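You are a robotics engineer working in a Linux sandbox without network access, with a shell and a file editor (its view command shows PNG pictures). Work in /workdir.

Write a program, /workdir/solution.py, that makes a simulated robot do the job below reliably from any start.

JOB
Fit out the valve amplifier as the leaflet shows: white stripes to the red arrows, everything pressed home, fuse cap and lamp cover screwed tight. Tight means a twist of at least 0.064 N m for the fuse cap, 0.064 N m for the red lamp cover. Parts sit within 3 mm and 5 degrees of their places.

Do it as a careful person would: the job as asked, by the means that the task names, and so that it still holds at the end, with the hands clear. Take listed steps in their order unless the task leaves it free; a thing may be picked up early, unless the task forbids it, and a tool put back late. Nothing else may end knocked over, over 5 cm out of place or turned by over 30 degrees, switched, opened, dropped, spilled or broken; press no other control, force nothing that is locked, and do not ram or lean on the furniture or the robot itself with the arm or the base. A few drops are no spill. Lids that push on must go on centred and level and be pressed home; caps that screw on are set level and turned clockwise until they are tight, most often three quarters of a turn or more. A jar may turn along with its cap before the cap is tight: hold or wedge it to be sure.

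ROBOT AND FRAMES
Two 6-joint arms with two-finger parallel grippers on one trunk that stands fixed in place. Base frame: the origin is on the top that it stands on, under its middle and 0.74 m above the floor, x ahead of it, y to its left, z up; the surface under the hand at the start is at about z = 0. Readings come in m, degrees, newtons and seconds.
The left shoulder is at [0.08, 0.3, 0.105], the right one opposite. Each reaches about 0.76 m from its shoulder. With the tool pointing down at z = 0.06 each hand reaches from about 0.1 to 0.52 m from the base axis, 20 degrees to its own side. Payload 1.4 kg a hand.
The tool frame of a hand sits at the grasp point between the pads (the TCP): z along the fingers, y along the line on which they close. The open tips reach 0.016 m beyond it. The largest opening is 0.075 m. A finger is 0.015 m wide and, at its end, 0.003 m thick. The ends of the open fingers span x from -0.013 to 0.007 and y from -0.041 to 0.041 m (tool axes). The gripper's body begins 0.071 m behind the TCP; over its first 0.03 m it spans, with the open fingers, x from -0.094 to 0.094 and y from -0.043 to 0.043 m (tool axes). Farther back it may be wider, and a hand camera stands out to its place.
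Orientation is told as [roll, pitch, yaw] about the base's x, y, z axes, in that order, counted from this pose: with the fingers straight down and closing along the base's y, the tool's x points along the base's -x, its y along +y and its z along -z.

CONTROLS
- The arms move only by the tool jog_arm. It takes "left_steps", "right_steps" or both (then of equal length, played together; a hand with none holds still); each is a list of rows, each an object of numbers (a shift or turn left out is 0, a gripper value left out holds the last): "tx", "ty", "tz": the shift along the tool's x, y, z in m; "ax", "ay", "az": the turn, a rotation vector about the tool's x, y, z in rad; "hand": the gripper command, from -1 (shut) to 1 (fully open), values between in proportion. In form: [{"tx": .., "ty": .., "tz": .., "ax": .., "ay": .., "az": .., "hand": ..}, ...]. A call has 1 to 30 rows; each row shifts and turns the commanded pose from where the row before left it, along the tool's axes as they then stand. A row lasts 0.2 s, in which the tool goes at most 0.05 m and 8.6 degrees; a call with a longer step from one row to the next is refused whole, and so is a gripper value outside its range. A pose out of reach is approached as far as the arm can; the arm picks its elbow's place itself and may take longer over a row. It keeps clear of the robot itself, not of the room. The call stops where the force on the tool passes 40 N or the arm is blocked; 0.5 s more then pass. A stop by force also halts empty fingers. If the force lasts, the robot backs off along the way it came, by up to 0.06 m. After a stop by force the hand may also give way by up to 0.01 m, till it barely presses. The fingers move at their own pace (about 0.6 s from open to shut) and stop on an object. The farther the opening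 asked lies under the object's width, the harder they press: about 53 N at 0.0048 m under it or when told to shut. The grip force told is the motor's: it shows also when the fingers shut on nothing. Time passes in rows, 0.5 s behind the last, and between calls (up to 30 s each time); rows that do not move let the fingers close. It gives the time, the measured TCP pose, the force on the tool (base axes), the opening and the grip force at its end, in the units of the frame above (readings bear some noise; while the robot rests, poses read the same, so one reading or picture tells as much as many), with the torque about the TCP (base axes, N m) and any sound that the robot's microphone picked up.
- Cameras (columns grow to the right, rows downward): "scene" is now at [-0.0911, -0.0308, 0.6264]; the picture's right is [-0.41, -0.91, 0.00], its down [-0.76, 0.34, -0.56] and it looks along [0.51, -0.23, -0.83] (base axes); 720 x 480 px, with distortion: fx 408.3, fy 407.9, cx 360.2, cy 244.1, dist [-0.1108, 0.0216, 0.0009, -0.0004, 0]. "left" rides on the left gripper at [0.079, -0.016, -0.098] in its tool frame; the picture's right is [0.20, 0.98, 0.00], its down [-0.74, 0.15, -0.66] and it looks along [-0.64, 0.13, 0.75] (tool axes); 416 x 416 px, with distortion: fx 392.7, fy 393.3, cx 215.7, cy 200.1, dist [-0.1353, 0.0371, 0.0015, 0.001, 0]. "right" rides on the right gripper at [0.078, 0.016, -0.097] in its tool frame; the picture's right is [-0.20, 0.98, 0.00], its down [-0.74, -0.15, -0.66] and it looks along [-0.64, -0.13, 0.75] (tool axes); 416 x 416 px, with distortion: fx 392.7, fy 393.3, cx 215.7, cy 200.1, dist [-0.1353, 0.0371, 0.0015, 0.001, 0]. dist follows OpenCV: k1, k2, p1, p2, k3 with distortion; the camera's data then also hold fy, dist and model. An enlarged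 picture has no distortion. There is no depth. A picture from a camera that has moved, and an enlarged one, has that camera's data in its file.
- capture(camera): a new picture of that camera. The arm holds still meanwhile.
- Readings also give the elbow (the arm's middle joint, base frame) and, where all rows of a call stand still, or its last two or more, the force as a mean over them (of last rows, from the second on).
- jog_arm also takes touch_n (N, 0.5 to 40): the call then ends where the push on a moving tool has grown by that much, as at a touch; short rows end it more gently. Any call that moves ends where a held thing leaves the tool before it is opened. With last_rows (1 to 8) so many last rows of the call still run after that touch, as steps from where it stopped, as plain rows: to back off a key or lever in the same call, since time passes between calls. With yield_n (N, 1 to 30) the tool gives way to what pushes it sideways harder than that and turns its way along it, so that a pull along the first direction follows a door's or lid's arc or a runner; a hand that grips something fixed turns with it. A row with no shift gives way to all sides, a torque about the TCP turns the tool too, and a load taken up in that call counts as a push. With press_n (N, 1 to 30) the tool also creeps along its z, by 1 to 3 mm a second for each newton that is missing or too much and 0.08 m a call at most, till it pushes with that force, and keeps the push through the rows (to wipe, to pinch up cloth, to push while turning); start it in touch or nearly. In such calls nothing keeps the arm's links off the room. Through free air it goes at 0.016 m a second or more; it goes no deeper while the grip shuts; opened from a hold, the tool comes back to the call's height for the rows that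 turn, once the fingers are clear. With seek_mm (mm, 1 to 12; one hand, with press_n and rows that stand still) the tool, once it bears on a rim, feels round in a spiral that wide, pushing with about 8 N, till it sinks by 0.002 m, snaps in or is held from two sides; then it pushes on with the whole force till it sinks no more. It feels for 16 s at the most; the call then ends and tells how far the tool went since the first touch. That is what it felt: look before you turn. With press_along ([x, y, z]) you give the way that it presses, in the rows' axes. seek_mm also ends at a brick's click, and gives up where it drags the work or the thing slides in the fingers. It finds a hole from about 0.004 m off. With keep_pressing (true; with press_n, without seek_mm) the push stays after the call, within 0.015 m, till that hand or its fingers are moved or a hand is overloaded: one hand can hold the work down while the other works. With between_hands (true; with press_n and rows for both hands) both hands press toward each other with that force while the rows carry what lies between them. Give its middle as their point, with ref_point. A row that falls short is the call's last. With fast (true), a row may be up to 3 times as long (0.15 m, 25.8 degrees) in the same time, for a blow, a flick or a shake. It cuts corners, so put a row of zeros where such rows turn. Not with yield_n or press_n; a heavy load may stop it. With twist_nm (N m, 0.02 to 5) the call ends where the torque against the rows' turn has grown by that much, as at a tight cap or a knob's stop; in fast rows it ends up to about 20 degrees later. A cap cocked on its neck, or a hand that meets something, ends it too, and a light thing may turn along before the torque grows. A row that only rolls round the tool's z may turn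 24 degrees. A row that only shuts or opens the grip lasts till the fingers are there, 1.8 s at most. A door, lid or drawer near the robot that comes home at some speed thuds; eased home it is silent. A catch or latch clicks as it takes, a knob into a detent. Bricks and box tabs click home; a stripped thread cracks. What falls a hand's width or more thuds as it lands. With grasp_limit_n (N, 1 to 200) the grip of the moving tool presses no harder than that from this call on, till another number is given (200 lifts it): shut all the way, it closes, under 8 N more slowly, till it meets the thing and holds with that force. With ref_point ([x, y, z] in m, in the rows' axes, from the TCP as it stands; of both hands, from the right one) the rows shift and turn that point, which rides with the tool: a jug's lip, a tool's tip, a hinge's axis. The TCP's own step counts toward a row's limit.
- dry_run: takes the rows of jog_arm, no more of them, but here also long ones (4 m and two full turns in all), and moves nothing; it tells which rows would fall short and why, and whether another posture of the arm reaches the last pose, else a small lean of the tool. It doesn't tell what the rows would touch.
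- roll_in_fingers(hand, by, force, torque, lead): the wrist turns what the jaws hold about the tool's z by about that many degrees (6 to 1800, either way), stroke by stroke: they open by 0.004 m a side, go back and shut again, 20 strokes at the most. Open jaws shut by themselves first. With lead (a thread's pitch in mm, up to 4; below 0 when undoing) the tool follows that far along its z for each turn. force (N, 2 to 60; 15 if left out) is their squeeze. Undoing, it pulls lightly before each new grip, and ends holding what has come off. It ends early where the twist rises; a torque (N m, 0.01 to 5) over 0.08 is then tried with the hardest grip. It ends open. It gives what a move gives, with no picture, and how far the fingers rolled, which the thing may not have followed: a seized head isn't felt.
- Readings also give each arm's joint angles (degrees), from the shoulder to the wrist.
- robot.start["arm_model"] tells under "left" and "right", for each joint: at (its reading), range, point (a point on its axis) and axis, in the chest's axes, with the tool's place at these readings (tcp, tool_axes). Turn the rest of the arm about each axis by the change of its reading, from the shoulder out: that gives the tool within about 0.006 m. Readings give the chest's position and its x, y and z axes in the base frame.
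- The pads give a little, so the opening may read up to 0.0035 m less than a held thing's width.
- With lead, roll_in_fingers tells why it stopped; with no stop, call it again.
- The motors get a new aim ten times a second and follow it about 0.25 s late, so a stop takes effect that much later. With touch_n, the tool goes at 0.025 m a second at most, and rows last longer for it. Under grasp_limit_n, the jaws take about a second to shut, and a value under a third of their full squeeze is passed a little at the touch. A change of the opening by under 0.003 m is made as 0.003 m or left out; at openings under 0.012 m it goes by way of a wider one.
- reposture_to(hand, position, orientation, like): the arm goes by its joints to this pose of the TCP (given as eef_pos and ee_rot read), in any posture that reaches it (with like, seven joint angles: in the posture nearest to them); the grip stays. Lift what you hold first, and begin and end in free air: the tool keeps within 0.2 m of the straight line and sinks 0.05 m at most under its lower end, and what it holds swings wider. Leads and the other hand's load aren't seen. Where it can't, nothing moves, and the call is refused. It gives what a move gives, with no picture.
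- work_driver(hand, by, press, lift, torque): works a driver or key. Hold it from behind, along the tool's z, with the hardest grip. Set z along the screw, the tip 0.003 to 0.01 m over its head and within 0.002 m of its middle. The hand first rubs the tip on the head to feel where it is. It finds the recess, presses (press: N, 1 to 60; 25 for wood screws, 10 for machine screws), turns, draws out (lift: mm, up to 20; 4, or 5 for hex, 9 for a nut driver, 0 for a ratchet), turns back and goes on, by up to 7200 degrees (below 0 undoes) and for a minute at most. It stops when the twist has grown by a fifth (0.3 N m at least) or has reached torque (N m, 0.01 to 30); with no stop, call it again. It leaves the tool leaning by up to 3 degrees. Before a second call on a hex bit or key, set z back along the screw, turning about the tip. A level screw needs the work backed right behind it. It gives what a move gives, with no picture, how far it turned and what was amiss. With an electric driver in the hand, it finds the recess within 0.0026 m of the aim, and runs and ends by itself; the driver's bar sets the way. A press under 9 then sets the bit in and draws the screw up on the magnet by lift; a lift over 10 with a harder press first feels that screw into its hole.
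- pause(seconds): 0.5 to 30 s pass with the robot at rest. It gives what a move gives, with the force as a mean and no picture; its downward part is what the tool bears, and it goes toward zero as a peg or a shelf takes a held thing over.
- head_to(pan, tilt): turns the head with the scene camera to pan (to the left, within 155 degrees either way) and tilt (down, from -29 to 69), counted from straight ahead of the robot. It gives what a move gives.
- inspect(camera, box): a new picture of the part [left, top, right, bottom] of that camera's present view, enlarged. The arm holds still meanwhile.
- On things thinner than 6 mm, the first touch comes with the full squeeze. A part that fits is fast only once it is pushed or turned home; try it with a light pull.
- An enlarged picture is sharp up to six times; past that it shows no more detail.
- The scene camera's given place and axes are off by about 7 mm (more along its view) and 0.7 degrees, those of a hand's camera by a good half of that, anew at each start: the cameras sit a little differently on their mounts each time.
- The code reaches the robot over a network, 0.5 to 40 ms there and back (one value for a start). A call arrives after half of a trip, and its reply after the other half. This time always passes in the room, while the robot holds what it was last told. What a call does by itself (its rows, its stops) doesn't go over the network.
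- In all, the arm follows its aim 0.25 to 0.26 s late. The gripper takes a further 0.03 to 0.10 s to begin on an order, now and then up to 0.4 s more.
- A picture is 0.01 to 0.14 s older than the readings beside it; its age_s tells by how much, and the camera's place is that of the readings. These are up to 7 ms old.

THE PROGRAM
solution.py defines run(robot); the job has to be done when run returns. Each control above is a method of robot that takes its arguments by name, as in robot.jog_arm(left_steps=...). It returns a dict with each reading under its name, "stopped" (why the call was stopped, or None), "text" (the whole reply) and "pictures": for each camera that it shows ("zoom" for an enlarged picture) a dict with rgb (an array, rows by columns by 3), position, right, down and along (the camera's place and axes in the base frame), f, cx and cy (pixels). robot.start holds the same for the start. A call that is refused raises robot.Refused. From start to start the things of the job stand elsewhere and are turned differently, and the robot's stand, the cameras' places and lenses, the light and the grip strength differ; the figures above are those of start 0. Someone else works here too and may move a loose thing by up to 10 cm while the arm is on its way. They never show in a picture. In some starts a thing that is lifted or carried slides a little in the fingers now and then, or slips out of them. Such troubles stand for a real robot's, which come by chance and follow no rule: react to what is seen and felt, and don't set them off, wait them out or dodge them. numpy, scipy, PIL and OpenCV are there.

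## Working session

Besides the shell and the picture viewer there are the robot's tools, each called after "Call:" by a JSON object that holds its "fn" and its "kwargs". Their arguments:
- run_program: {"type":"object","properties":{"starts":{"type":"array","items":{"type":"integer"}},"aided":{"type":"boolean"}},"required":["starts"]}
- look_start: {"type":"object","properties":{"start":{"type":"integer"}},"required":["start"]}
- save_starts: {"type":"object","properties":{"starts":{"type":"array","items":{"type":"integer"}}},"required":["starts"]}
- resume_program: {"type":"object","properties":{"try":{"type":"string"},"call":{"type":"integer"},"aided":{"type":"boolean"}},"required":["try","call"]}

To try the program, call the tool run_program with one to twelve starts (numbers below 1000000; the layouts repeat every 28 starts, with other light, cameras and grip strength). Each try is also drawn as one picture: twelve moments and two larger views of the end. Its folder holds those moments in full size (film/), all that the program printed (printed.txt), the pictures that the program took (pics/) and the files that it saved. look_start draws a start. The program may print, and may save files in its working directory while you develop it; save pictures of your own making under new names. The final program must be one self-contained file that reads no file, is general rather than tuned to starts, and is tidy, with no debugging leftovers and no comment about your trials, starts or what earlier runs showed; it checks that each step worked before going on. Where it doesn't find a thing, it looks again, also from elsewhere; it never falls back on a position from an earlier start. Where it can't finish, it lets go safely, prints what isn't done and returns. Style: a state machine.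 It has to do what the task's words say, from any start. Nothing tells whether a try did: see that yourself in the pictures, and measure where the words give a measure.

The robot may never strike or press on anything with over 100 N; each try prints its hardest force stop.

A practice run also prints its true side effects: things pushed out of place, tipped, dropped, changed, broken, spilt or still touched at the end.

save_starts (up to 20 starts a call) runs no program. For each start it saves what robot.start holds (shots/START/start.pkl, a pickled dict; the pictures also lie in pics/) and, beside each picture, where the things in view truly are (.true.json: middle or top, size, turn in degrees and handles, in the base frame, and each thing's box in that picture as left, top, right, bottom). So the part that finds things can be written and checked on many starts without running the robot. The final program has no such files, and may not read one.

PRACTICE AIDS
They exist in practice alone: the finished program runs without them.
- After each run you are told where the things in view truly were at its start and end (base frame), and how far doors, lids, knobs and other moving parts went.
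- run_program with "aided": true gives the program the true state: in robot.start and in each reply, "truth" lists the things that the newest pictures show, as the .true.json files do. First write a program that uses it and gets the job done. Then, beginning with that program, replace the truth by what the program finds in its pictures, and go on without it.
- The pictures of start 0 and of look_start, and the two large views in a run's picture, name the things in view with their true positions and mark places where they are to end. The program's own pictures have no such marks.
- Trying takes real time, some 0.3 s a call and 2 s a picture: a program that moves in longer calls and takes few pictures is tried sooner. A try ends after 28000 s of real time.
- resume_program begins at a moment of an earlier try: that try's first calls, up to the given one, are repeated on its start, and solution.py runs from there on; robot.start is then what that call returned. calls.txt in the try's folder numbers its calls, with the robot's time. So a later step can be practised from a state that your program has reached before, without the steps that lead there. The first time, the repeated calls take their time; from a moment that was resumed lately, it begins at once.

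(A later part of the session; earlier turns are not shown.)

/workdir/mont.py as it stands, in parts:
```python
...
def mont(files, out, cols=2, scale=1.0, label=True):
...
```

```bash
cd /workdir; cat src/30_rig.py src/40_space.py; cat dev/exp.py
```

```text
# ----------------------------------------------------------------------------
# The robot, moved in true (calibrated) poses
# ----------------------------------------------------------------------------

FULL_OPENING = 0.075
ROW_SECONDS = 0.2
ROW_KEYS = ("tx", "ty", "tz", "ax", "ay", "az")


def straight_poses(start, end, count):
    """Evenly spaced poses after the start, up to the end."""
    step = step_between(start, end)
    shares = np.arange(1, count + 1)[:, None] / count
    return start @ pose(Rotation.from_rotvec(shares * step[3:]).as_matrix(), shares * step[:3])


class Rig:
    """The arms, the head and the cameras."""

    def __init__(self, robot):
        self.robot, self.reply = robot, robot.start
        self.calibration = Calibration(robot.start)
        self.commanded = {side: read_tool(robot.start, side) for side in SIDES}
        self.lenses = {name: Picture(name, data) for name, data in robot.start["pictures"].items()}
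        self.aim = {side: FULL_OPENING for side in SIDES}

    def call(self, control, **arguments):
        try:
            reply = getattr(self.robot, control)(**arguments)
        except self.robot.Refused as refusal:
            raise Trouble(f"{control} was refused: {refusal}") from None
        if "left_eef_pos" in reply:
            self.reply = reply
            for side in SIDES:
                self.calibration.arm_moved(side, self.read_joints(side))
        return reply

    def read_joints(self, side):
        joints = joints_for(side, read_tool(self.reply, side))
        told = np.array(self.reply[side + "_joint angles"])[[0, 1, 3, 4, 5, 6]] * DEG
        return joints if np.all(abs(joints - told) < 1 * DEG) else told

    def joints(self, side):
        return self.calibration.true_joints(side, self.read_joints(side))

    def tool(self, side):
        return tool_pose(side, self.joints(side))

    def width(self, side):
        return self.reply[side + "_width"]

    def force(self, side):
        return np.array(self.reply[side + "_contact_force"])

    # Looking

    def turn_head(self, point):
        offset = point - self.lenses["scene"].told[:3, 3]
        tilt = np.arctan2(-offset[2], np.hypot(offset[0], offset[1]))
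        self.call("head_to", pan=float(np.clip(heading(offset) / DEG, -150, 150)), tilt=float(np.clip(tilt / DEG, -25, 68)))
        self.calibration.head_moved()
        return self.look("scene")

    def look(self, camera):
        picture = Picture(camera, self.call("capture", camera=camera)["pictures"][camera])
        self.calibration.locate(picture)
        self.lenses[camera] = picture
        return picture

    def lens(self, camera):
        """The camera as it stands now, for telling where things will show."""
        lens = self.lenses[camera]
        view = Picture.__new__(Picture)
        view.__dict__.update(lens.__dict__)
        if camera != "scene":
            view.told = read_tool(self.reply, camera) @ self.calibration.nominal_mount[camera]
        self.calibration.locate(view)
        return view

    def look_closely(self, camera, points, border=0.01):
        """An enlarged picture of these points, or None if they are out of view."""
        lens, points = self.lens(camera), np.reshape(points, (-1, 3))
        pixels = lens.project(points)
        if pixels.min() < -2000 or not lens.holds(pixels.mean(0), 4):
            return None
        half = (np.ptp(pixels, axis=0) / 2 + border / lens.scale_at(points.mean(0)))
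        half = np.maximum(half, lens.size / 12)
        middle = (pixels.min(0) + pixels.max(0)) / 2
        low, high = np.maximum(middle - half, 0), np.minimum(middle + half, lens.size - 1)
        if np.all(high - low > 0.8 * lens.size):
            return self.look(camera)
        reply = self.call("inspect", camera=camera, box=[int(round(v)) for v in (*low, *high)])
        picture = Picture(camera, reply["pictures"]["zoom"])
        self.calibration.locate(picture)
        return picture

    # Moving

    def jog(self, side, joints, opening=None, **options):
        """Runs through true postures, one for each row; returns the last reply."""
        joints = np.reshape(joints, (-1, 6))
        anchors = np.unique(np.r_[np.arange(0, len(joints), 5), len(joints) - 1])
        errors = np.array([joints[k] - self.calibration.read_joints(side, joints[k]) for k in anchors])
        errors = np.column_stack([np.interp(np.arange(len(joints)), anchors, column) for column in errors.T])
        poses = tool_pose(side, joints - errors)
        steps = step_between(np.concatenate([self.commanded[side][None], poses[:-1]]), poses)
        rows = [dict(zip(ROW_KEYS, map(float, step))) for step in steps]
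        if opening is not None:
            rows[0]["hand"] = self.grip_command(side, opening)
        for first in range(0, len(rows), 30):
            reply = self.call("jog_arm", **{side + "_steps": rows[first:first + 30]}, **options)
            if reply["stopped"]:
                break
        reached = read_tool(self.reply, side)
        self.commanded[side] = reached if reply["stopped"] else poses[-1]
        return reply

    def grip_command(self, side, opening):
        self.aim[side] = float(np.clip(opening, 0, FULL_OPENING))
        return 2 * self.aim[side] / FULL_OPENING - 1

    def glide(self, side, target, speed=0.1, opening=None, **options):
        """Moves the tool in a straight line, easing off at the end."""
        start = self.tool(side)
        step = step_between(start, target)
        count = max(1, int(np.ceil(max(np.linalg.norm(step[:3]) / (speed * ROW_SECONDS), np.linalg.norm(step[3:]) / (6 * DEG)))))
        joints = joints_for(side, straight_poses(start, target, count))
        if np.isnan(joints).any():
            raise Trouble("a pose is out of reach")
        return self.jog(side, joints, opening, **options)

    def settle(self, side, target, tolerance=0.0006, point=(0, 0, 0), tries=4):
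        """Corrects the soft arm until a point of the tool is where the target has it; returns the miss."""
        for attempt in range(tries + 1):
            tool = self.tool(side)
            miss = np.linalg.norm(apply(tool, point) - apply(target, point))
            twist = np.linalg.norm(step_between(tool, target)[3:])
            if (miss < tolerance and twist < 0.8 * DEG) or attempt == tries:
                return miss
            self.commanded[side] = read_tool(self.reply, side)
            if self.glide(side, target)["stopped"]:
                raise Trouble("the hand met something")

    def stay(self, side, count=1, opening=None, **options):
        """Rows that leave the tool where it is, for the fingers or for pressing."""
        rows = [{"tz": 0.0} for _ in range(count)]
        if opening is not None:
            rows[0]["hand"] = self.grip_command(side, opening)
        reply = self.call("jog_arm", **{side + "_steps": rows}, **options)
        if reply["stopped"] or "press_n" in options:
            self.commanded[side] = read_tool(reply, side)
        return reply


# ----------------------------------------------------------------------------
# Obstacles, the arm's own shape, and routes between postures
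# ----------------------------------------------------------------------------

FAR = 0.06
TIP_Z, FINGER_EDGE_X = 0.016, 0.007


@dataclass
class Solid:
    """A box, or a cylinder round its z, given by the pose of its middle and its half sizes."""

    frame: np.ndarray
    half: np.ndarray
    is_round: bool = False

    def distance(self, points):
        local = abs((points - self.frame[:3, 3]) @ self.frame[:3, :3])
        if self.is_round:
            beyond = np.stack([np.hypot(local[..., 0], local[..., 1]), local[..., 2]], -1) - self.half[1:]
        else:
            beyond = local - self.half
        return np.linalg.norm(np.maximum(beyond, 0), axis=-1) + np.minimum(beyond.max(-1), 0)

    def corners(self):
        if self.is_round:
            outline = [(np.cos(a), np.sin(a), z) for a in np.arange(16) * np.pi / 8 for z in (-1, 1)]
        else:
            outline = list(itertools.product((-1, 1), repeat=3))
        return apply(self.frame, outline * self.half)


def box(frame, low, high):
    return Solid(frame @ pose(place=np.add(low, high) / 2), np.subtract(high, low) / 2)


def cylinder(frame, radius, bottom, top, centre=(0.0, 0.0)):
    return Solid(frame @ pose(place=(*centre, (bottom + top) / 2)), np.array([radius, radius, (top - bottom) / 2]), True)


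def rod(start, end, radius):
    return cylinder(along_axis(np.subtract(end, start), start), radius, 0, np.linalg.norm(np.subtract(end, start)))


def gaps(solids, centres, radii, floor=True):
    """The least distance, up to FAR, between the solids and each set of spheres."""
    flat, radii = centres.reshape(-1, 3), np.broadcast_to(radii, centres.shape[:-1]).ravel()
    least = np.minimum(flat[:, 2] - radii, FAR) if floor else np.full(len(flat), FAR)
    x, y, z = np.ascontiguousarray(flat.T)
    low, high, reach = flat.min(0), flat.max(0), radii + FAR
    for solid in solids:
        middle, extent = solid.frame[:3, 3], abs(solid.frame[:3, :3]) @ solid.half
        if np.all((middle + extent + 2 * FAR > low) & (middle - extent - 2 * FAR < high)):
            near = np.flatnonzero((abs(x - middle[0]) < extent[0] + reach) & (abs(y - middle[1]) < extent[1] + reach)
                                  & (abs(z - middle[2]) < extent[2] + reach))
            least[near] = np.minimum(least[near], solid.distance(flat[near]) - radii[near])
    return least.reshape(centres.shape[:-1]).min(-1)


def finger_back(z):
    """How far the finger's slanted edge reaches along the tool's x."""
    return np.interp(z, (-0.058, -0.04, TIP_Z), (-0.095, -0.058, -0.007))


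def finger_thickness(z):
    return np.interp(z, (-0.058, -0.02, TIP_Z), (0.028, 0.013, 0.003))


def hand_spheres(side, opening):
    """Spheres (x, y, z, radius) that fill the hand, in the tool's frame."""
    spheres = []
    for z in (0.0145, 0.008, 0.0, -0.01, -0.022, -0.036, -0.052):
        thickness = finger_thickness(z)
        radius = min(thickness / 2, 0.006)
        for x in np.linspace(FINGER_EDGE_X - radius, finger_back(z) + radius, 2 if z > 0 else 3 if z > -0.03 else 4):
            for out in {radius, thickness - radius}:
                spheres += [(x, sign * (opening / 2 + out), z, radius) for sign in (-1, 1)]
    spheres += [(x, y, -0.076, 0.016) for x in (-0.084, -0.059, -0.034, -0.009) for y in (-0.031, 0, 0.031)]
    spheres += [(-0.044, 0, z, 0.032) for z in (-0.11, -0.145)] + [(-0.085, 0, -0.102, 0.018)]
    spheres += [(x, -0.016 * SIDES[side] * (x + 0.02) / 0.1, -0.122, 0.01) for x in (0.0, 0.025, 0.05)]
    return np.array(spheres + [(0.085, -0.016 * SIDES[side], -0.109, 0.022)])


LINK_SPHERES = [np.array(spheres) for spheres in (
    [(0, 0, z, 0.048) for z in (0.13, 0.2, UPPER_ARM)],
    [(x, 0, 0.06, 0.042) for x in (0.03, 0.09, 0.15, 0.2)],
    [(0, 0, 0, 0.045), (0.05, 0, -0.02, 0.04), (0.06, 0, -0.065, 0.045), (0, 0, -WRIST_DROP, 0.036)])]


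def arm_spheres(side, joints, on_tool):
    """Centres and radii of the spheres of the arm's links and of those that ride on the tool."""
    frames = link_frames(side, np.reshape(joints, (-1, 6)))
    sets = LINK_SPHERES + [on_tool]
    centres = [apply(frame, spheres[:, :3]) for frame, spheres in zip(frames[:3] + frames[-1:], sets)]
    return np.concatenate(centres, -2), np.concatenate(sets)[:, 3]


def arm_solids(side, joints):
    upper, fore, wrist, _, tool = link_frames(side, joints)
    return [rod(upper[:3, 3], fore[:3, 3], 0.05), rod(apply(fore, (-0.04, 0, 0.03)), wrist[:3, 3], 0.06),
            box(wrist, (-0.045, -0.045, -0.11), (0.105, 0.045, 0.045)),
            box(tool, (-0.1, -0.06, -0.16), (0.01, 0.06, TIP_Z)), box(tool, (0, -0.04, -0.135), (0.105, 0.04, -0.085))]


def trunk_solids():
    return [cylinder(pose(), 0.052, 0, 0.03), rod((0, 0, 0), (-0.01, 0, 0.2), 0.03), rod((0, 0, 0.15), (-0.11, 0, 0.66), 0.035)] + [
        cylinder(pose(), 0.047, 0, 0.14, arm_root(side)[:2]) for side in SIDES]


def sweep(start, end):
    """The size of a joint move, roughly in rows at the plain pace."""
    return np.max(abs(end - start) / (np.array([6, 6, 6.5, 8, 8, 8]) * DEG), axis=-1)


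class Router:
    """Finds routes for one arm, with what rides on its tool, among solids."""

    ROOM = 0.022

    def __init__(self, side, solids, on_tool):
        self.side, self.solids, self.on_tool = side, solids, on_tool

    def gaps(self, joints):
        return gaps(self.solids, *arm_spheres(self.side, joints, self.on_tool))

    def ways_out(self, joints):
        """Postures above this one and nearer to the shoulder."""
        tool = tool_pose(self.side, joints)
        inward = unit((arm_root(self.side) - tool[:3, 3]) * (1, 1, 0))
        shifts = [UP * up + inward * back for up, back in ((0.03, 0), (0.07, 0), (0.12, 0), (0.07, 0.04), (0.13, 0.06), (0.19, 0.1))]
        found = joints_for(self.side, np.array([shifted(tool, shift) for shift in shifts + [-0.06 * tool[:3, 2]]]))
        raised = [joints - np.array([0, bend, 0, 0, 0, 0]) * DEG for bend in (8, 18, 32)]
        folded = [np.r_[joints[0], np.array([-30, 90, 70, 90]) * DEG, joints[5]]]
        found = np.concatenate([found[~np.isnan(found).any(1)], raised, folded])
        return np.clip(found, JOINT_LOW, JOINT_HIGH)

    def route(self, start, goal):
        """Postures from the start to the goal, joined by free straight joint moves."""
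        ends = np.array([start, goal])
        end_gaps, end_places = self.gaps(ends) - 0.0015, tool_pose(self.side, ends)[:, :3, 3]

        def is_free(first, second):
            joints = np.linspace(first, second, 2 + int(4 * sweep(first, second)))
            away = np.linalg.norm(tool_pose(self.side, joints)[:, None, :3, 3] - end_places, axis=-1)
            return np.all(self.gaps(joints) >= np.minimum(self.ROOM, (end_gaps + 0.2 * np.maximum(away - 0.02, 0)).min(1)))

        if is_free(start, goal):
            return ends
        nodes = np.concatenate([ends, self.ways_out(start), self.ways_out(goal)])
        chance = np.random.default_rng(0)
        blocked = np.zeros((2, 2), bool)
        for _ in range(4):
            blocked = np.pad(blocked, (0, len(nodes) - len(blocked)))
            lengths, checked = sweep(nodes[:, None], nodes) + 1, set()
            for _ in range(120):
                length, before = dijkstra(np.where(blocked, 0, lengths), indices=0, return_predecessors=True)
                if np.isinf(length[1]):
                    break
                chain = [1]
                while chain[-1]:
                    chain.append(before[chain[-1]])
                for edge in zip(chain, chain[1:]):
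                    if edge not in checked and not is_free(*nodes[list(edge)]):
                        blocked[edge] = blocked[edge[::-1]] = True
                        break
                    checked.add(edge)
                else:
                    return nodes[chain[::-1]]
            more = np.clip(nodes[chance.integers(len(nodes), size=60)] + chance.normal(0, 14 * DEG, (60, 6)), JOINT_LOW, JOINT_HIGH)
            nodes = np.concatenate([nodes, more[np.argsort(-self.gaps(more), kind="stable")[:12]]])
        raise Trouble("no free route")

    def rows(self, route):
        """A posture for each row: quick in open space, slow near things, round corners and at both ends."""
        rows = []
        for first, second in zip(route, route[1:]):
            joints = np.linspace(first, second, 3 + int(4 * sweep(first, second)))
            tools = tool_pose(self.side, joints)
            steps = step_between(tools[:-1], tools[1:])
            pace = np.interp(minimum_filter1d(self.gaps(joints), 5)[1:], (0.005, 0.025, FAR), (0.45, 1.0, 2.0))
            times = np.maximum(np.linalg.norm(steps[:, :3], axis=1) / 0.047, np.linalg.norm(steps[:, 3:], axis=1) / (9 * DEG))
            done = np.cumsum(times) - times / 2
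            pace = np.minimum(pace, np.sqrt(0.25 + 1.2 * np.minimum(done, times.sum() - done)))
            clock = np.r_[0, np.cumsum(np.maximum(times / pace, 1e-6))]
            ticks = np.linspace(0, clock[-1], 1 + int(np.ceil(clock[-1])))[1:]
            rows += list(first + np.interp(ticks, clock, np.linspace(0, 1, len(clock)))[:, None] * (second - first))
        return np.array(rows)
import sys,time,pickle,warnings; sys.path.insert(0,'/workdir/dev'); warnings.simplefilter('ignore')
from sol import *
np.set_printoptions(precision=1,suppress=True,linewidth=200)
_f=open('log.txt','w'); _t=time.time()
def L(*a): print('%4.0f'%(time.time()-_t),*a,file=_f,flush=True)
def extra(r): return ' | '.join(l for l in r['text'].split('\n') if not l.startswith(('left_','right_','chest','head','clock','left joints','right joints','truth')))
def tl(p,yaw=0,tilt=0,side=0,roll=0): return pose(axis_turn(2,yaw*DEG)@axis_turn(1,-tilt*DEG)@axis_turn(0,side*DEG)@axis_turn(2,roll*DEG)@TOOL_DOWN,p)
def jgo(rig,S,q1,v=.045,w=8,**k):
    if np.ndim(q1)==2: q1=joints_for(S,q1)
    if joint_margin(q1)<0: L('LIMIT',q1/DEG)
    q0=rig.joints(S); n=1
    while True:
        qs=q0+(q1-q0)*np.linspace(0,1,n+1)[:,None]; T=tool_pose(S,qs); d=step_between(T[:-1],T[1:])
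        if np.linalg.norm(d[:,:3],axis=1).max()<v and np.linalg.norm(d[:,3:],axis=1).max()<w*DEG: break
        n+=1
    r=rig.jog(S,qs[1:],**k)
    if r['stopped']: L('STOP',r['stopped'])
    return r
def up(rig,S):
    q=rig.joints(S); jgo(rig,S,np.r_[q[0],np.array([-30,85,70,90,0])*DEG])
def park(rig,S,a=-25): up(rig,S); jgo(rig,S,np.array([a,-55,100,70,90,0])*DEG)
def calib(rig,S,n=7):
    rng=np.random.default_rng(0); C=rig.calibration; M=C.nominal_mount[S]
    for roll,side,tilt in [(0,0,10),(-45,-25,0),(-90,0,15),(-40,25,5),(40,-25,15),(90,0,0),(45,25,10)][:n]:
        for k in range(2000):
            look=apply(C.chassis,[rng.uniform(-.04,.03),rng.uniform(-.03,.1),.055]); az=heading(look-arm_root(S))/DEG
            T=tl([0,0,0],az,tilt+rng.uniform(0,k/40),side,roll); T[:3,3]=look-T[:3,:3]@(M[:3,3]+M[:3,2]*rng.uniform(.2,.3+k/5000))
            if joint_margin(joints_for(S,T))>4*DEG and T[2,3]>.15 and T[0,3]<C.chassis[0,3]+.08 and np.hypot(*(T[:2,3]-arm_root(S)[:2]))>.14: break
        else: continue
        jgo(rig,S,T); L('cal',S,C.take_in(rig.look(S),.025))
def begin(robot,a=(-25,-25)):
    rig=Rig(robot); C=rig.calibration; C.place_chassis(*find_chassis(rig.lenses['scene']))
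    for S,x in zip(SIDES,a): park(rig,S,x)
    rig.turn_head(C.chassis[:3,3]); p=rig.look_closely('scene',apply(C.chassis,[[x,y,.055] for x in(-.09,.09) for y in(-.17,.17)])); L('scene',C.take_in(p,.025))
    return rig
def truth(r,name,near=None):
    t=[o for o in r['truth'] if o['name']==name]
    if near is not None: t.sort(key=lambda o:np.linalg.norm(np.array(o['centre'])-near))
    return t[0] if t else None
def tr(r,name,near=None):
    o=truth(r,name,near); return o and (o['centre'],o['yaw'],o['tilt'])
_n=[0]
def save(p,name):
    if p is None: return
    _n[0]+=1; cv2.imwrite('m%02d_%s.png'%(_n[0],name),p.rgb[...,::-1])
def st(rig,S,tag,ref=None,r=None):
    T=rig.tool(S); p=T[:3,3]-(0 if ref is None else ref)
    L(tag,'t=%.0f'%rig.reply['clock'],'p',p*1000,'F',rig.force(S),'tq',np.array(rig.reply[S+'_ft_torque'])*1000,'w %.1f g %.0f'%(rig.width(S)*1000,rig.reply[S+'_grasp_force']),extra(r)[:400] if r else '')
def vert(rig,S): return [float(v) for v in rig.tool(S)[:3,:3].T@-UP]
def near(rig,pt,name,cam='scene',border=.05):
    lens=rig.lens(cam); px=lens.project(pt); h=max(border/lens.scale_at(pt),20)
    b=[int(max(px[0]-h,0)),int(max(px[1]-h,0)),int(min(px[0]+h,lens.size[0]-1)),int(min(px[1]+h,lens.size[1]-1))]
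    r=rig.robot.inspect(camera=cam,box=b); p=Picture(cam,r['pictures']['zoom']); rig.calibration.locate(p)
    return truth(r,name,pt),p
def spy(rig):
    rec=[]; jog=rig.jog
    def j(side,*a,**k):
        r=jog(side,*a,**k); q=np.reshape(a[0],(-1,6))[-1]
        if not r['stopped'] and not k: rec.append((side,rig.calibration.read_joints(side,q),rig.read_joints(side),rig.force(side),np.array(r[side+'_ft_torque'])))
        return r
    rig.jog=j; return rec
def sync(rig,S):
    r=rig.call('reposture_to',hand=S,position=rig.reply[S+'_eef_pos'],orientation=rig.reply[S+'_ee_rot'])
    rig.commanded[S]=read_tool(r,S); return r
KQ=np.array([85,85,85,12,12,12.])
def fpush(rig,S,T,point,force,n=2,**k):
    q=joints_for(S,T); loc=apply(inverse(T),point); J=slopes(lambda x: apply(tool_pose(S,x),loc),q)[1]
    q1=q+J.T@(-UP*force)/KQ; q0=rig.calibration.true_joints(S,joints_for(S,rig.commanded[S]))
    return rig.jog(S,np.r_[q0+(q1-q0)*np.linspace(0,1,n+1)[1:,None],[q1,q1]],**k)
```

```bash
cd /workdir; cat mont.py; ls shots/0 shots/0/pics; cat shots/0/pics/000_scene.true.json | head -c 2500; ls runs; ls runs/007_start8 runs/007_start8/pics | head -60
```

```text
import sys, cv2, numpy as np
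def mont(files, out, cols=2, scale=1.0, label=True):
    ims=[]
    for f in files:
        im=cv2.imread(f) if isinstance(f,str) else f
        if scale!=1: im=cv2.resize(im,None,fx=scale,fy=scale,interpolation=cv2.INTER_AREA if scale<1 else cv2.INTER_CUBIC)
        if label and isinstance(f,str): cv2.putText(im,f.split('/')[-1][:-4],(3,14),0,0.45,(0,255,255),1)
        ims.append(im)
    h=max(i.shape[0] for i in ims); w=max(i.shape[1] for i in ims)
    rows=(len(ims)+cols-1)//cols
    M=np.zeros((rows*h,cols*w,3),np.uint8)
    for k,i in enumerate(ims):
        M[(k//cols)*h:(k//cols)*h+i.shape[0],(k%cols)*w:(k%cols)*w+i.shape[1]]=i
    cv2.imwrite(out,M)
if __name__=='__main__':
    mont(sys.argv[4:],sys.argv[1],int(sys.argv[2]),float(sys.argv[3]))
shots/0:
pics
start.pkl

shots/0/pics:
000_left.json
000_left.png
000_left.true.json
000_right.json
000_right.png
000_right.true.json
000_scene.json
000_scene.png
000_scene.true.json
{"time_s": 0.0, "things": [{"name": "white fuse", "centre": [0.283, -0.529, 0.024], "size": [0.006, 0.006, 0.032], "yaw": -86.0, "tilt": 0, "foot_top_z": [0.008, 0.04], "box": [505, 181, 511, 190]}, {"name": "pilot bulb", "centre": [0.181, -0.356, 0.013], "size": [0.009, 0.009, 0.026], "yaw": -17.0, "tilt": 0, "foot_top_z": [0.0, 0.026], "box": [457, 252, 464, 263]}, {"name": "tall valve", "centre": [0.213, -0.066, 0.015], "size": [0.032, 0.032, 0.1], "yaw": 26.0, "tilt": 90, "foot_top_z": [-0.004, 0.035], "box": [277, 276, 327, 325]}, {"name": "tall valve", "centre": [0.15, 0.044, 0.015], "size": [0.032, 0.032, 0.1], "yaw": -47.0, "tilt": 90, "foot_top_z": [-0.004, 0.035], "box": [219, 343, 279, 381]}, {"name": "rectifier valve", "centre": [0.391, 0.041, 0.063], "size": [0.039, 0.039, 0.112], "yaw": -90.0, "tilt": 0, "foot_top_z": [0.008, 0.119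], "box": [190, 201, 222, 246]}, {"name": "blue capacitor", "centre": [0.541, 0.01, 0.017], "size": [0.034, 0.034, 0.082], "yaw": -58.0, "tilt": 90, "foot_top_z": [-0.003, 0.037], "box": [199, 169, 234, 197]}, {"name": "blue capacitor", "centre": [0.465, -0.098, 0.016], "size": [0.034, 0.034, 0.082], "yaw": -145.0, "tilt": 90, "foot_top_z": [-0.004, 0.037], "box": [259, 179, 276, 207]}, {"name": "short valve", "centre": [0.126, -0.209, 0.014], "size": [0.029, 0.029, 0.076], "yaw": -171.0, "tilt": 91, "foot_top_z": [-0.004, 0.032], "box": [381, 297, 422, 331]}, {"name": "short valve", "centre": [0.487, -0.154, 0.014], "size": [0.029, 0.029, 0.076], "yaw": -94.0, "tilt": 91, "foot_top_z": [-0.005, 0.033], "box": [289, 161, 306, 176]}, {"name": "short valve", "centre": [0.475, -0.213, 0.014], "size": [0.029, 0.029, 0.076], "yaw": 36.0, "tilt": 91, "foot_top_z": [-0.004, 0.032], "box": [317, 157, 340, 173]}, {"name": "valve shield", "centre": [0.474, -0.571, 0.025], "size": [0.035, 0.035, 0.07], "yaw": -74.0, "tilt": 91, "foot_top_z": [0.003, 0.047], "box": [457, 110, 490, 139]}, {"name": "valve shield", "centre": [0.344, -0.703, 0.018], "size": [0.035, 0.035, 0.07], "yaw": -149.0, "tilt": 90, "foot_top_z": [0.0, 0.035], "box": [538, 133, 565, 163]}, {"name": "valve shield", "centre": [0.166, -0.663, 0.018], "size": [0.035, 0.035, 0.07], "yaw": 175.0, "tilt": 90, "foot_top_z": [0.0, 0.035], "box": [587, 201, 613, 220]}, {"name": "fuse cap", "centre": [0.609, -0.657, 0.009], "size": [0.02, 0.02, 0.018], "yaw": 76.0, "tilt": 0, "foot_top_z": [0.0, 0.018], "box": [466, 84, 476, 95]}, {"name": "cream knob", "centre": [0.433003_start0
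004_start0
004_start1
004_start2
004_start3
004_start4
004_start5
004_start6
004_start7
005_start0
006_start0
006_start2
007_start2
007_start8
008_start24
008_start8
009_start24
009_start25
009_start26
010_start2
010_start24
011_start14
011_start24
012_start12
012_start15
runs/007_start8:
calls.txt
film
film.png
log.txt
pics
printed.txt
rec.pkl
solution.py

runs/007_start8/pics:
000_left.json
000_left.png
000_right.json
000_right.png
000_scene.json
000_scene.png
007_scene.json
007_scene.png
008_zoom.json
008_zoom.png
010_scene.json
010_scene.png
011_scene.json
011_scene.png
012_zoom.json
012_zoom.png
013_zoom.json
013_zoom.png
014_zoom.json
014_zoom.png
015_zoom.json
015_zoom.png
016_zoom.json
016_zoom.png
017_zoom.json
017_zoom.png
018_zoom.json
018_zoom.png
019_zoom.json
019_zoom.png
020_zoom.json
020_zoom.png
021_zoom.json
021_zoom.png
022_zoom.json
022_zoom.png
023_zoom.json
023_zoom.png
025_scene.json
025_scene.png
026_scene.json
026_scene.png
027_zoom.json
027_zoom.png
028_zoom.json
028_zoom.png
030_scene.json
030_scene.png
031_scene.json
```

View /workdir/start0/pics/000_scene.png

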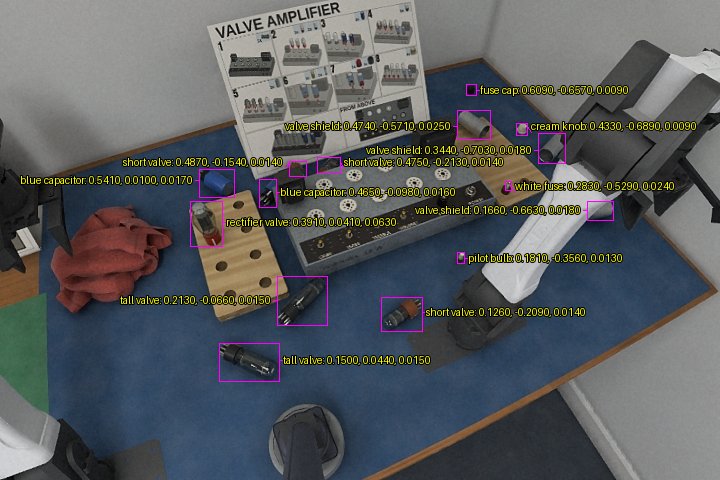

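```bash
cd /workdir; rm -f /tmp/a.png /tmp/b.png; python3 - <<'E'
import cv2,glob,numpy as np
from mont import mont
mont([f'shots/{i}/pics/000_scene.png' for i in range(1,28,2)][:12],'/tmp/a.png',3,0.72,False)
fs=sorted(glob.glob('runs/007_start8/pics/*zoom.png'))
print(len(fs),[cv2.imread(f).shape for f in fs[:5]])
ims=[cv2.resize(cv2.imread(f),None,fx=300/max(cv2.imread(f).shape[:2]),fy=300/max(cv2.imread(f).shape[:2]),interpolation=cv2.INTER_AREA) for f in fs[1:21]]
mont(ims,'/tmp/b.png',5,1,False)
E
```

```text
21 [(482, 720, 3), (482, 720, 3), (482, 720, 3), (482, 720, 3), (482, 720, 3)]
```

View /tmp/a.png

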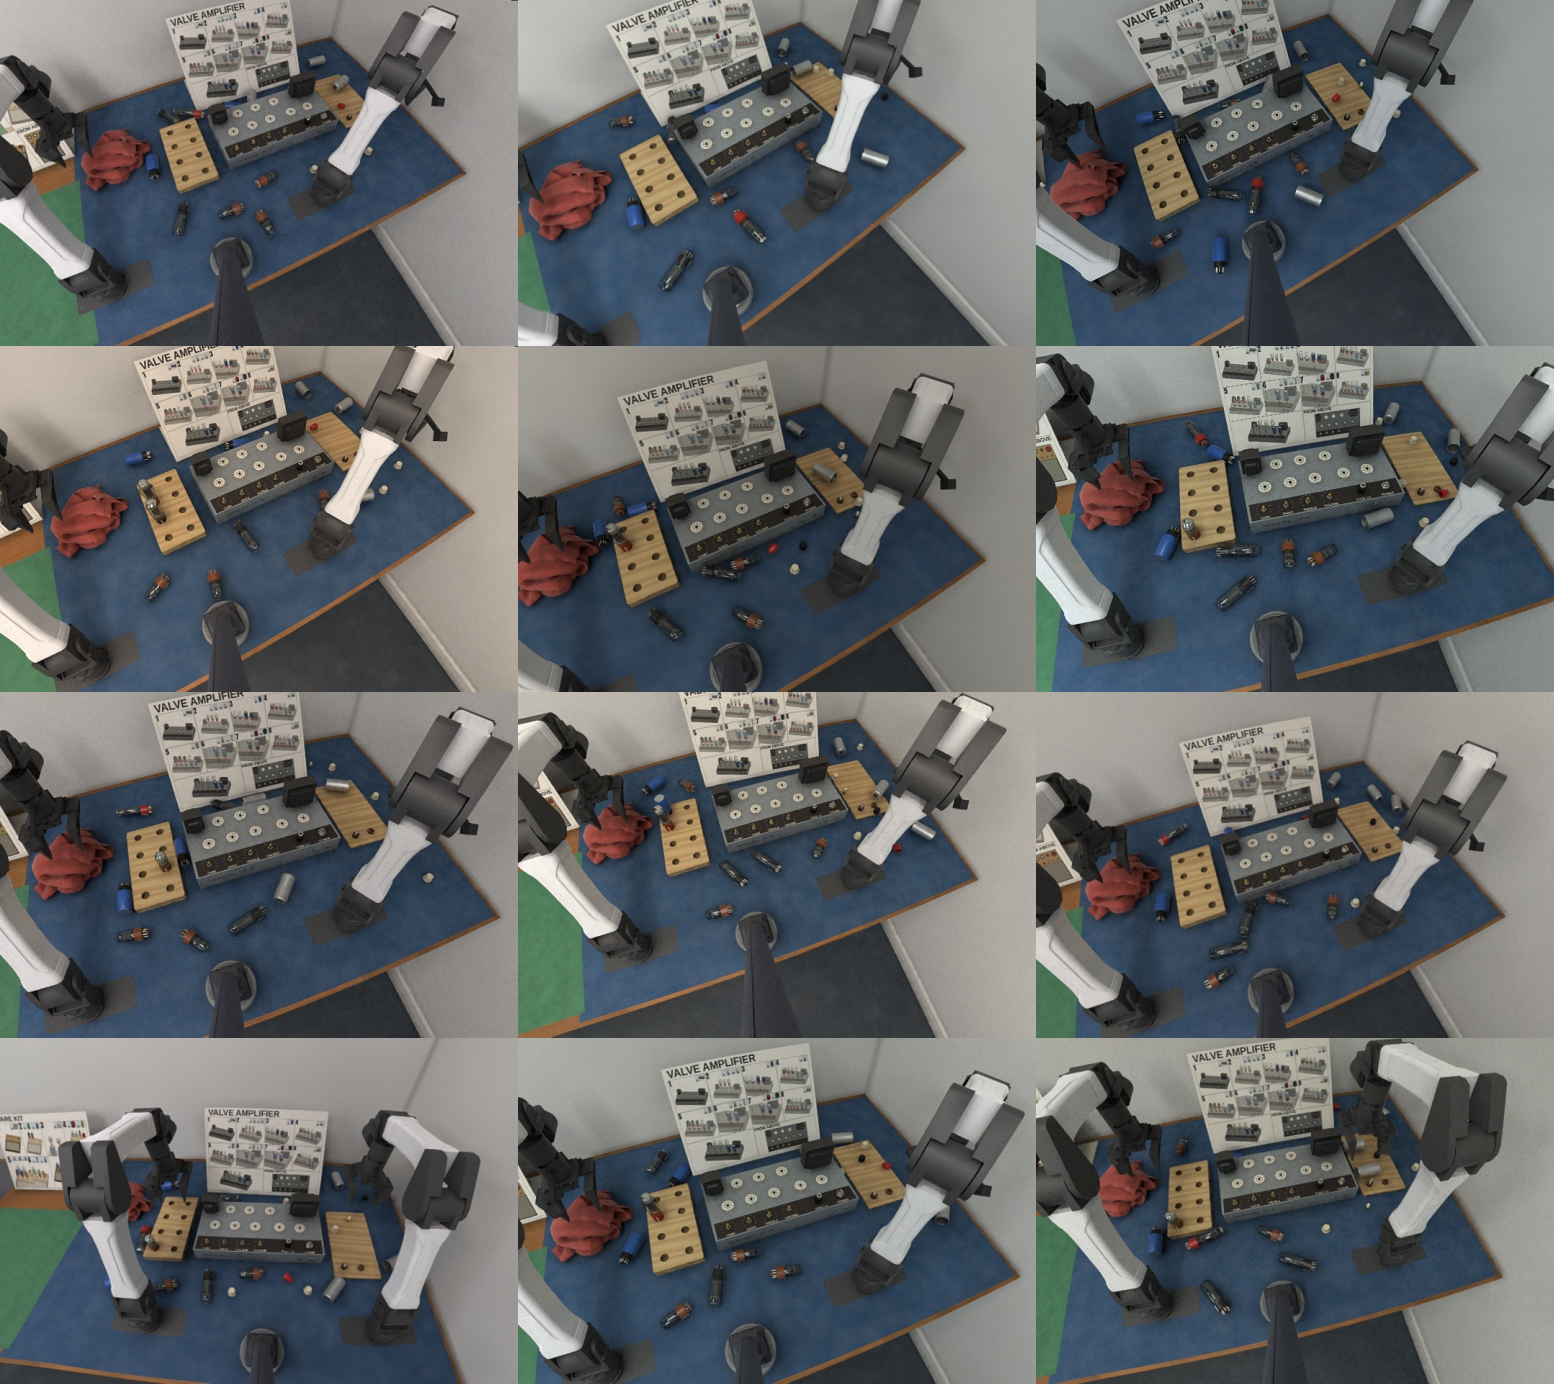

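View /tmp/b.png

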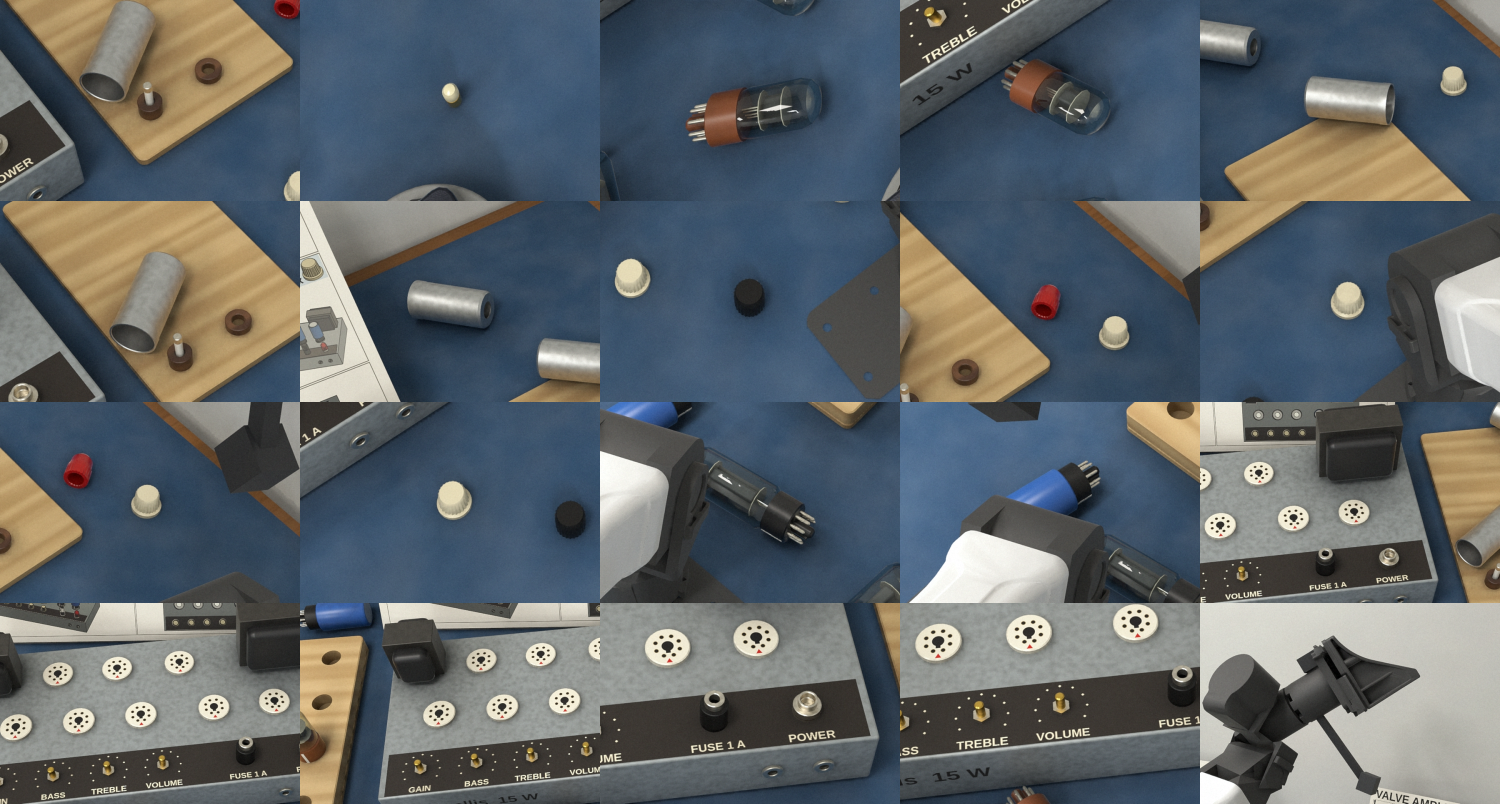

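```bash
cd /workdir; rm -f /tmp/a.png; ls runs/012_start12 runs/012_start12/pics runs/010_start24 runs/011_start14| head -120; python3 - <<'E'
import cv2,glob,numpy as np
from mont import mont
fs=sorted(glob.glob('runs/012_start12/pics/*right.png'))[1:6]
ims=[cv2.imread(f) for f in fs]
mx=np.max(ims,0)
fs2=sorted(glob.glob('runs/010_start24/m*.png'))[:3]+sorted(glob.glob('runs/011_start14/m*.png'))[:3]
ims2=[cv2.resize(cv2.imread(f),None,fx=416/max(cv2.imread(f).shape[:2]),fy=416/max(cv2.imread(f).shape[:2]),interpolation=cv2.INTER_AREA) for f in fs2]
mont(ims+[mx]+ims2,'/tmp/a.png',4,1,False)
E
```

```text
runs/010_start24:
calls.txt
film
film.png
log.txt
m01_hover.png
m02_b.png
pics
printed.txt
rec.pkl
solution.py

runs/011_start14:
calls.txt
film
film.png
k20.pkl
k30.pkl
k5.pkl
log.txt
m01_pre.png
m02_at.png
pics
printed.txt
solution.py

runs/012_start12:
calls.txt
film
film.png
log.txt
m01_at.png
m02_hover.png
m03_hz.png
m04_at.png
m05_hover.png
m06_hz.png
pics
printed.txt
solution.py

runs/012_start12/pics:
000_left.json
000_left.png
000_right.json
000_right.png
000_scene.json
000_scene.png
007_scene.json
007_scene.png
008_zoom.json
008_zoom.png
010_right.json
010_right.png
013_right.json
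013_right.png
015_right.json
015_right.png
018_right.json
018_right.png
033_scene.json
033_scene.png
034_scene.json
034_scene.png
035_zoom.json
035_zoom.png
039_right.json
039_right.png
044_right.json
044_right.png
046_right.json
046_right.png
047_zoom.json
047_zoom.png
052_right.json
052_right.png
057_right.json
057_right.png
059_right.json
059_right.png
060_zoom.json
060_zoom.png
```

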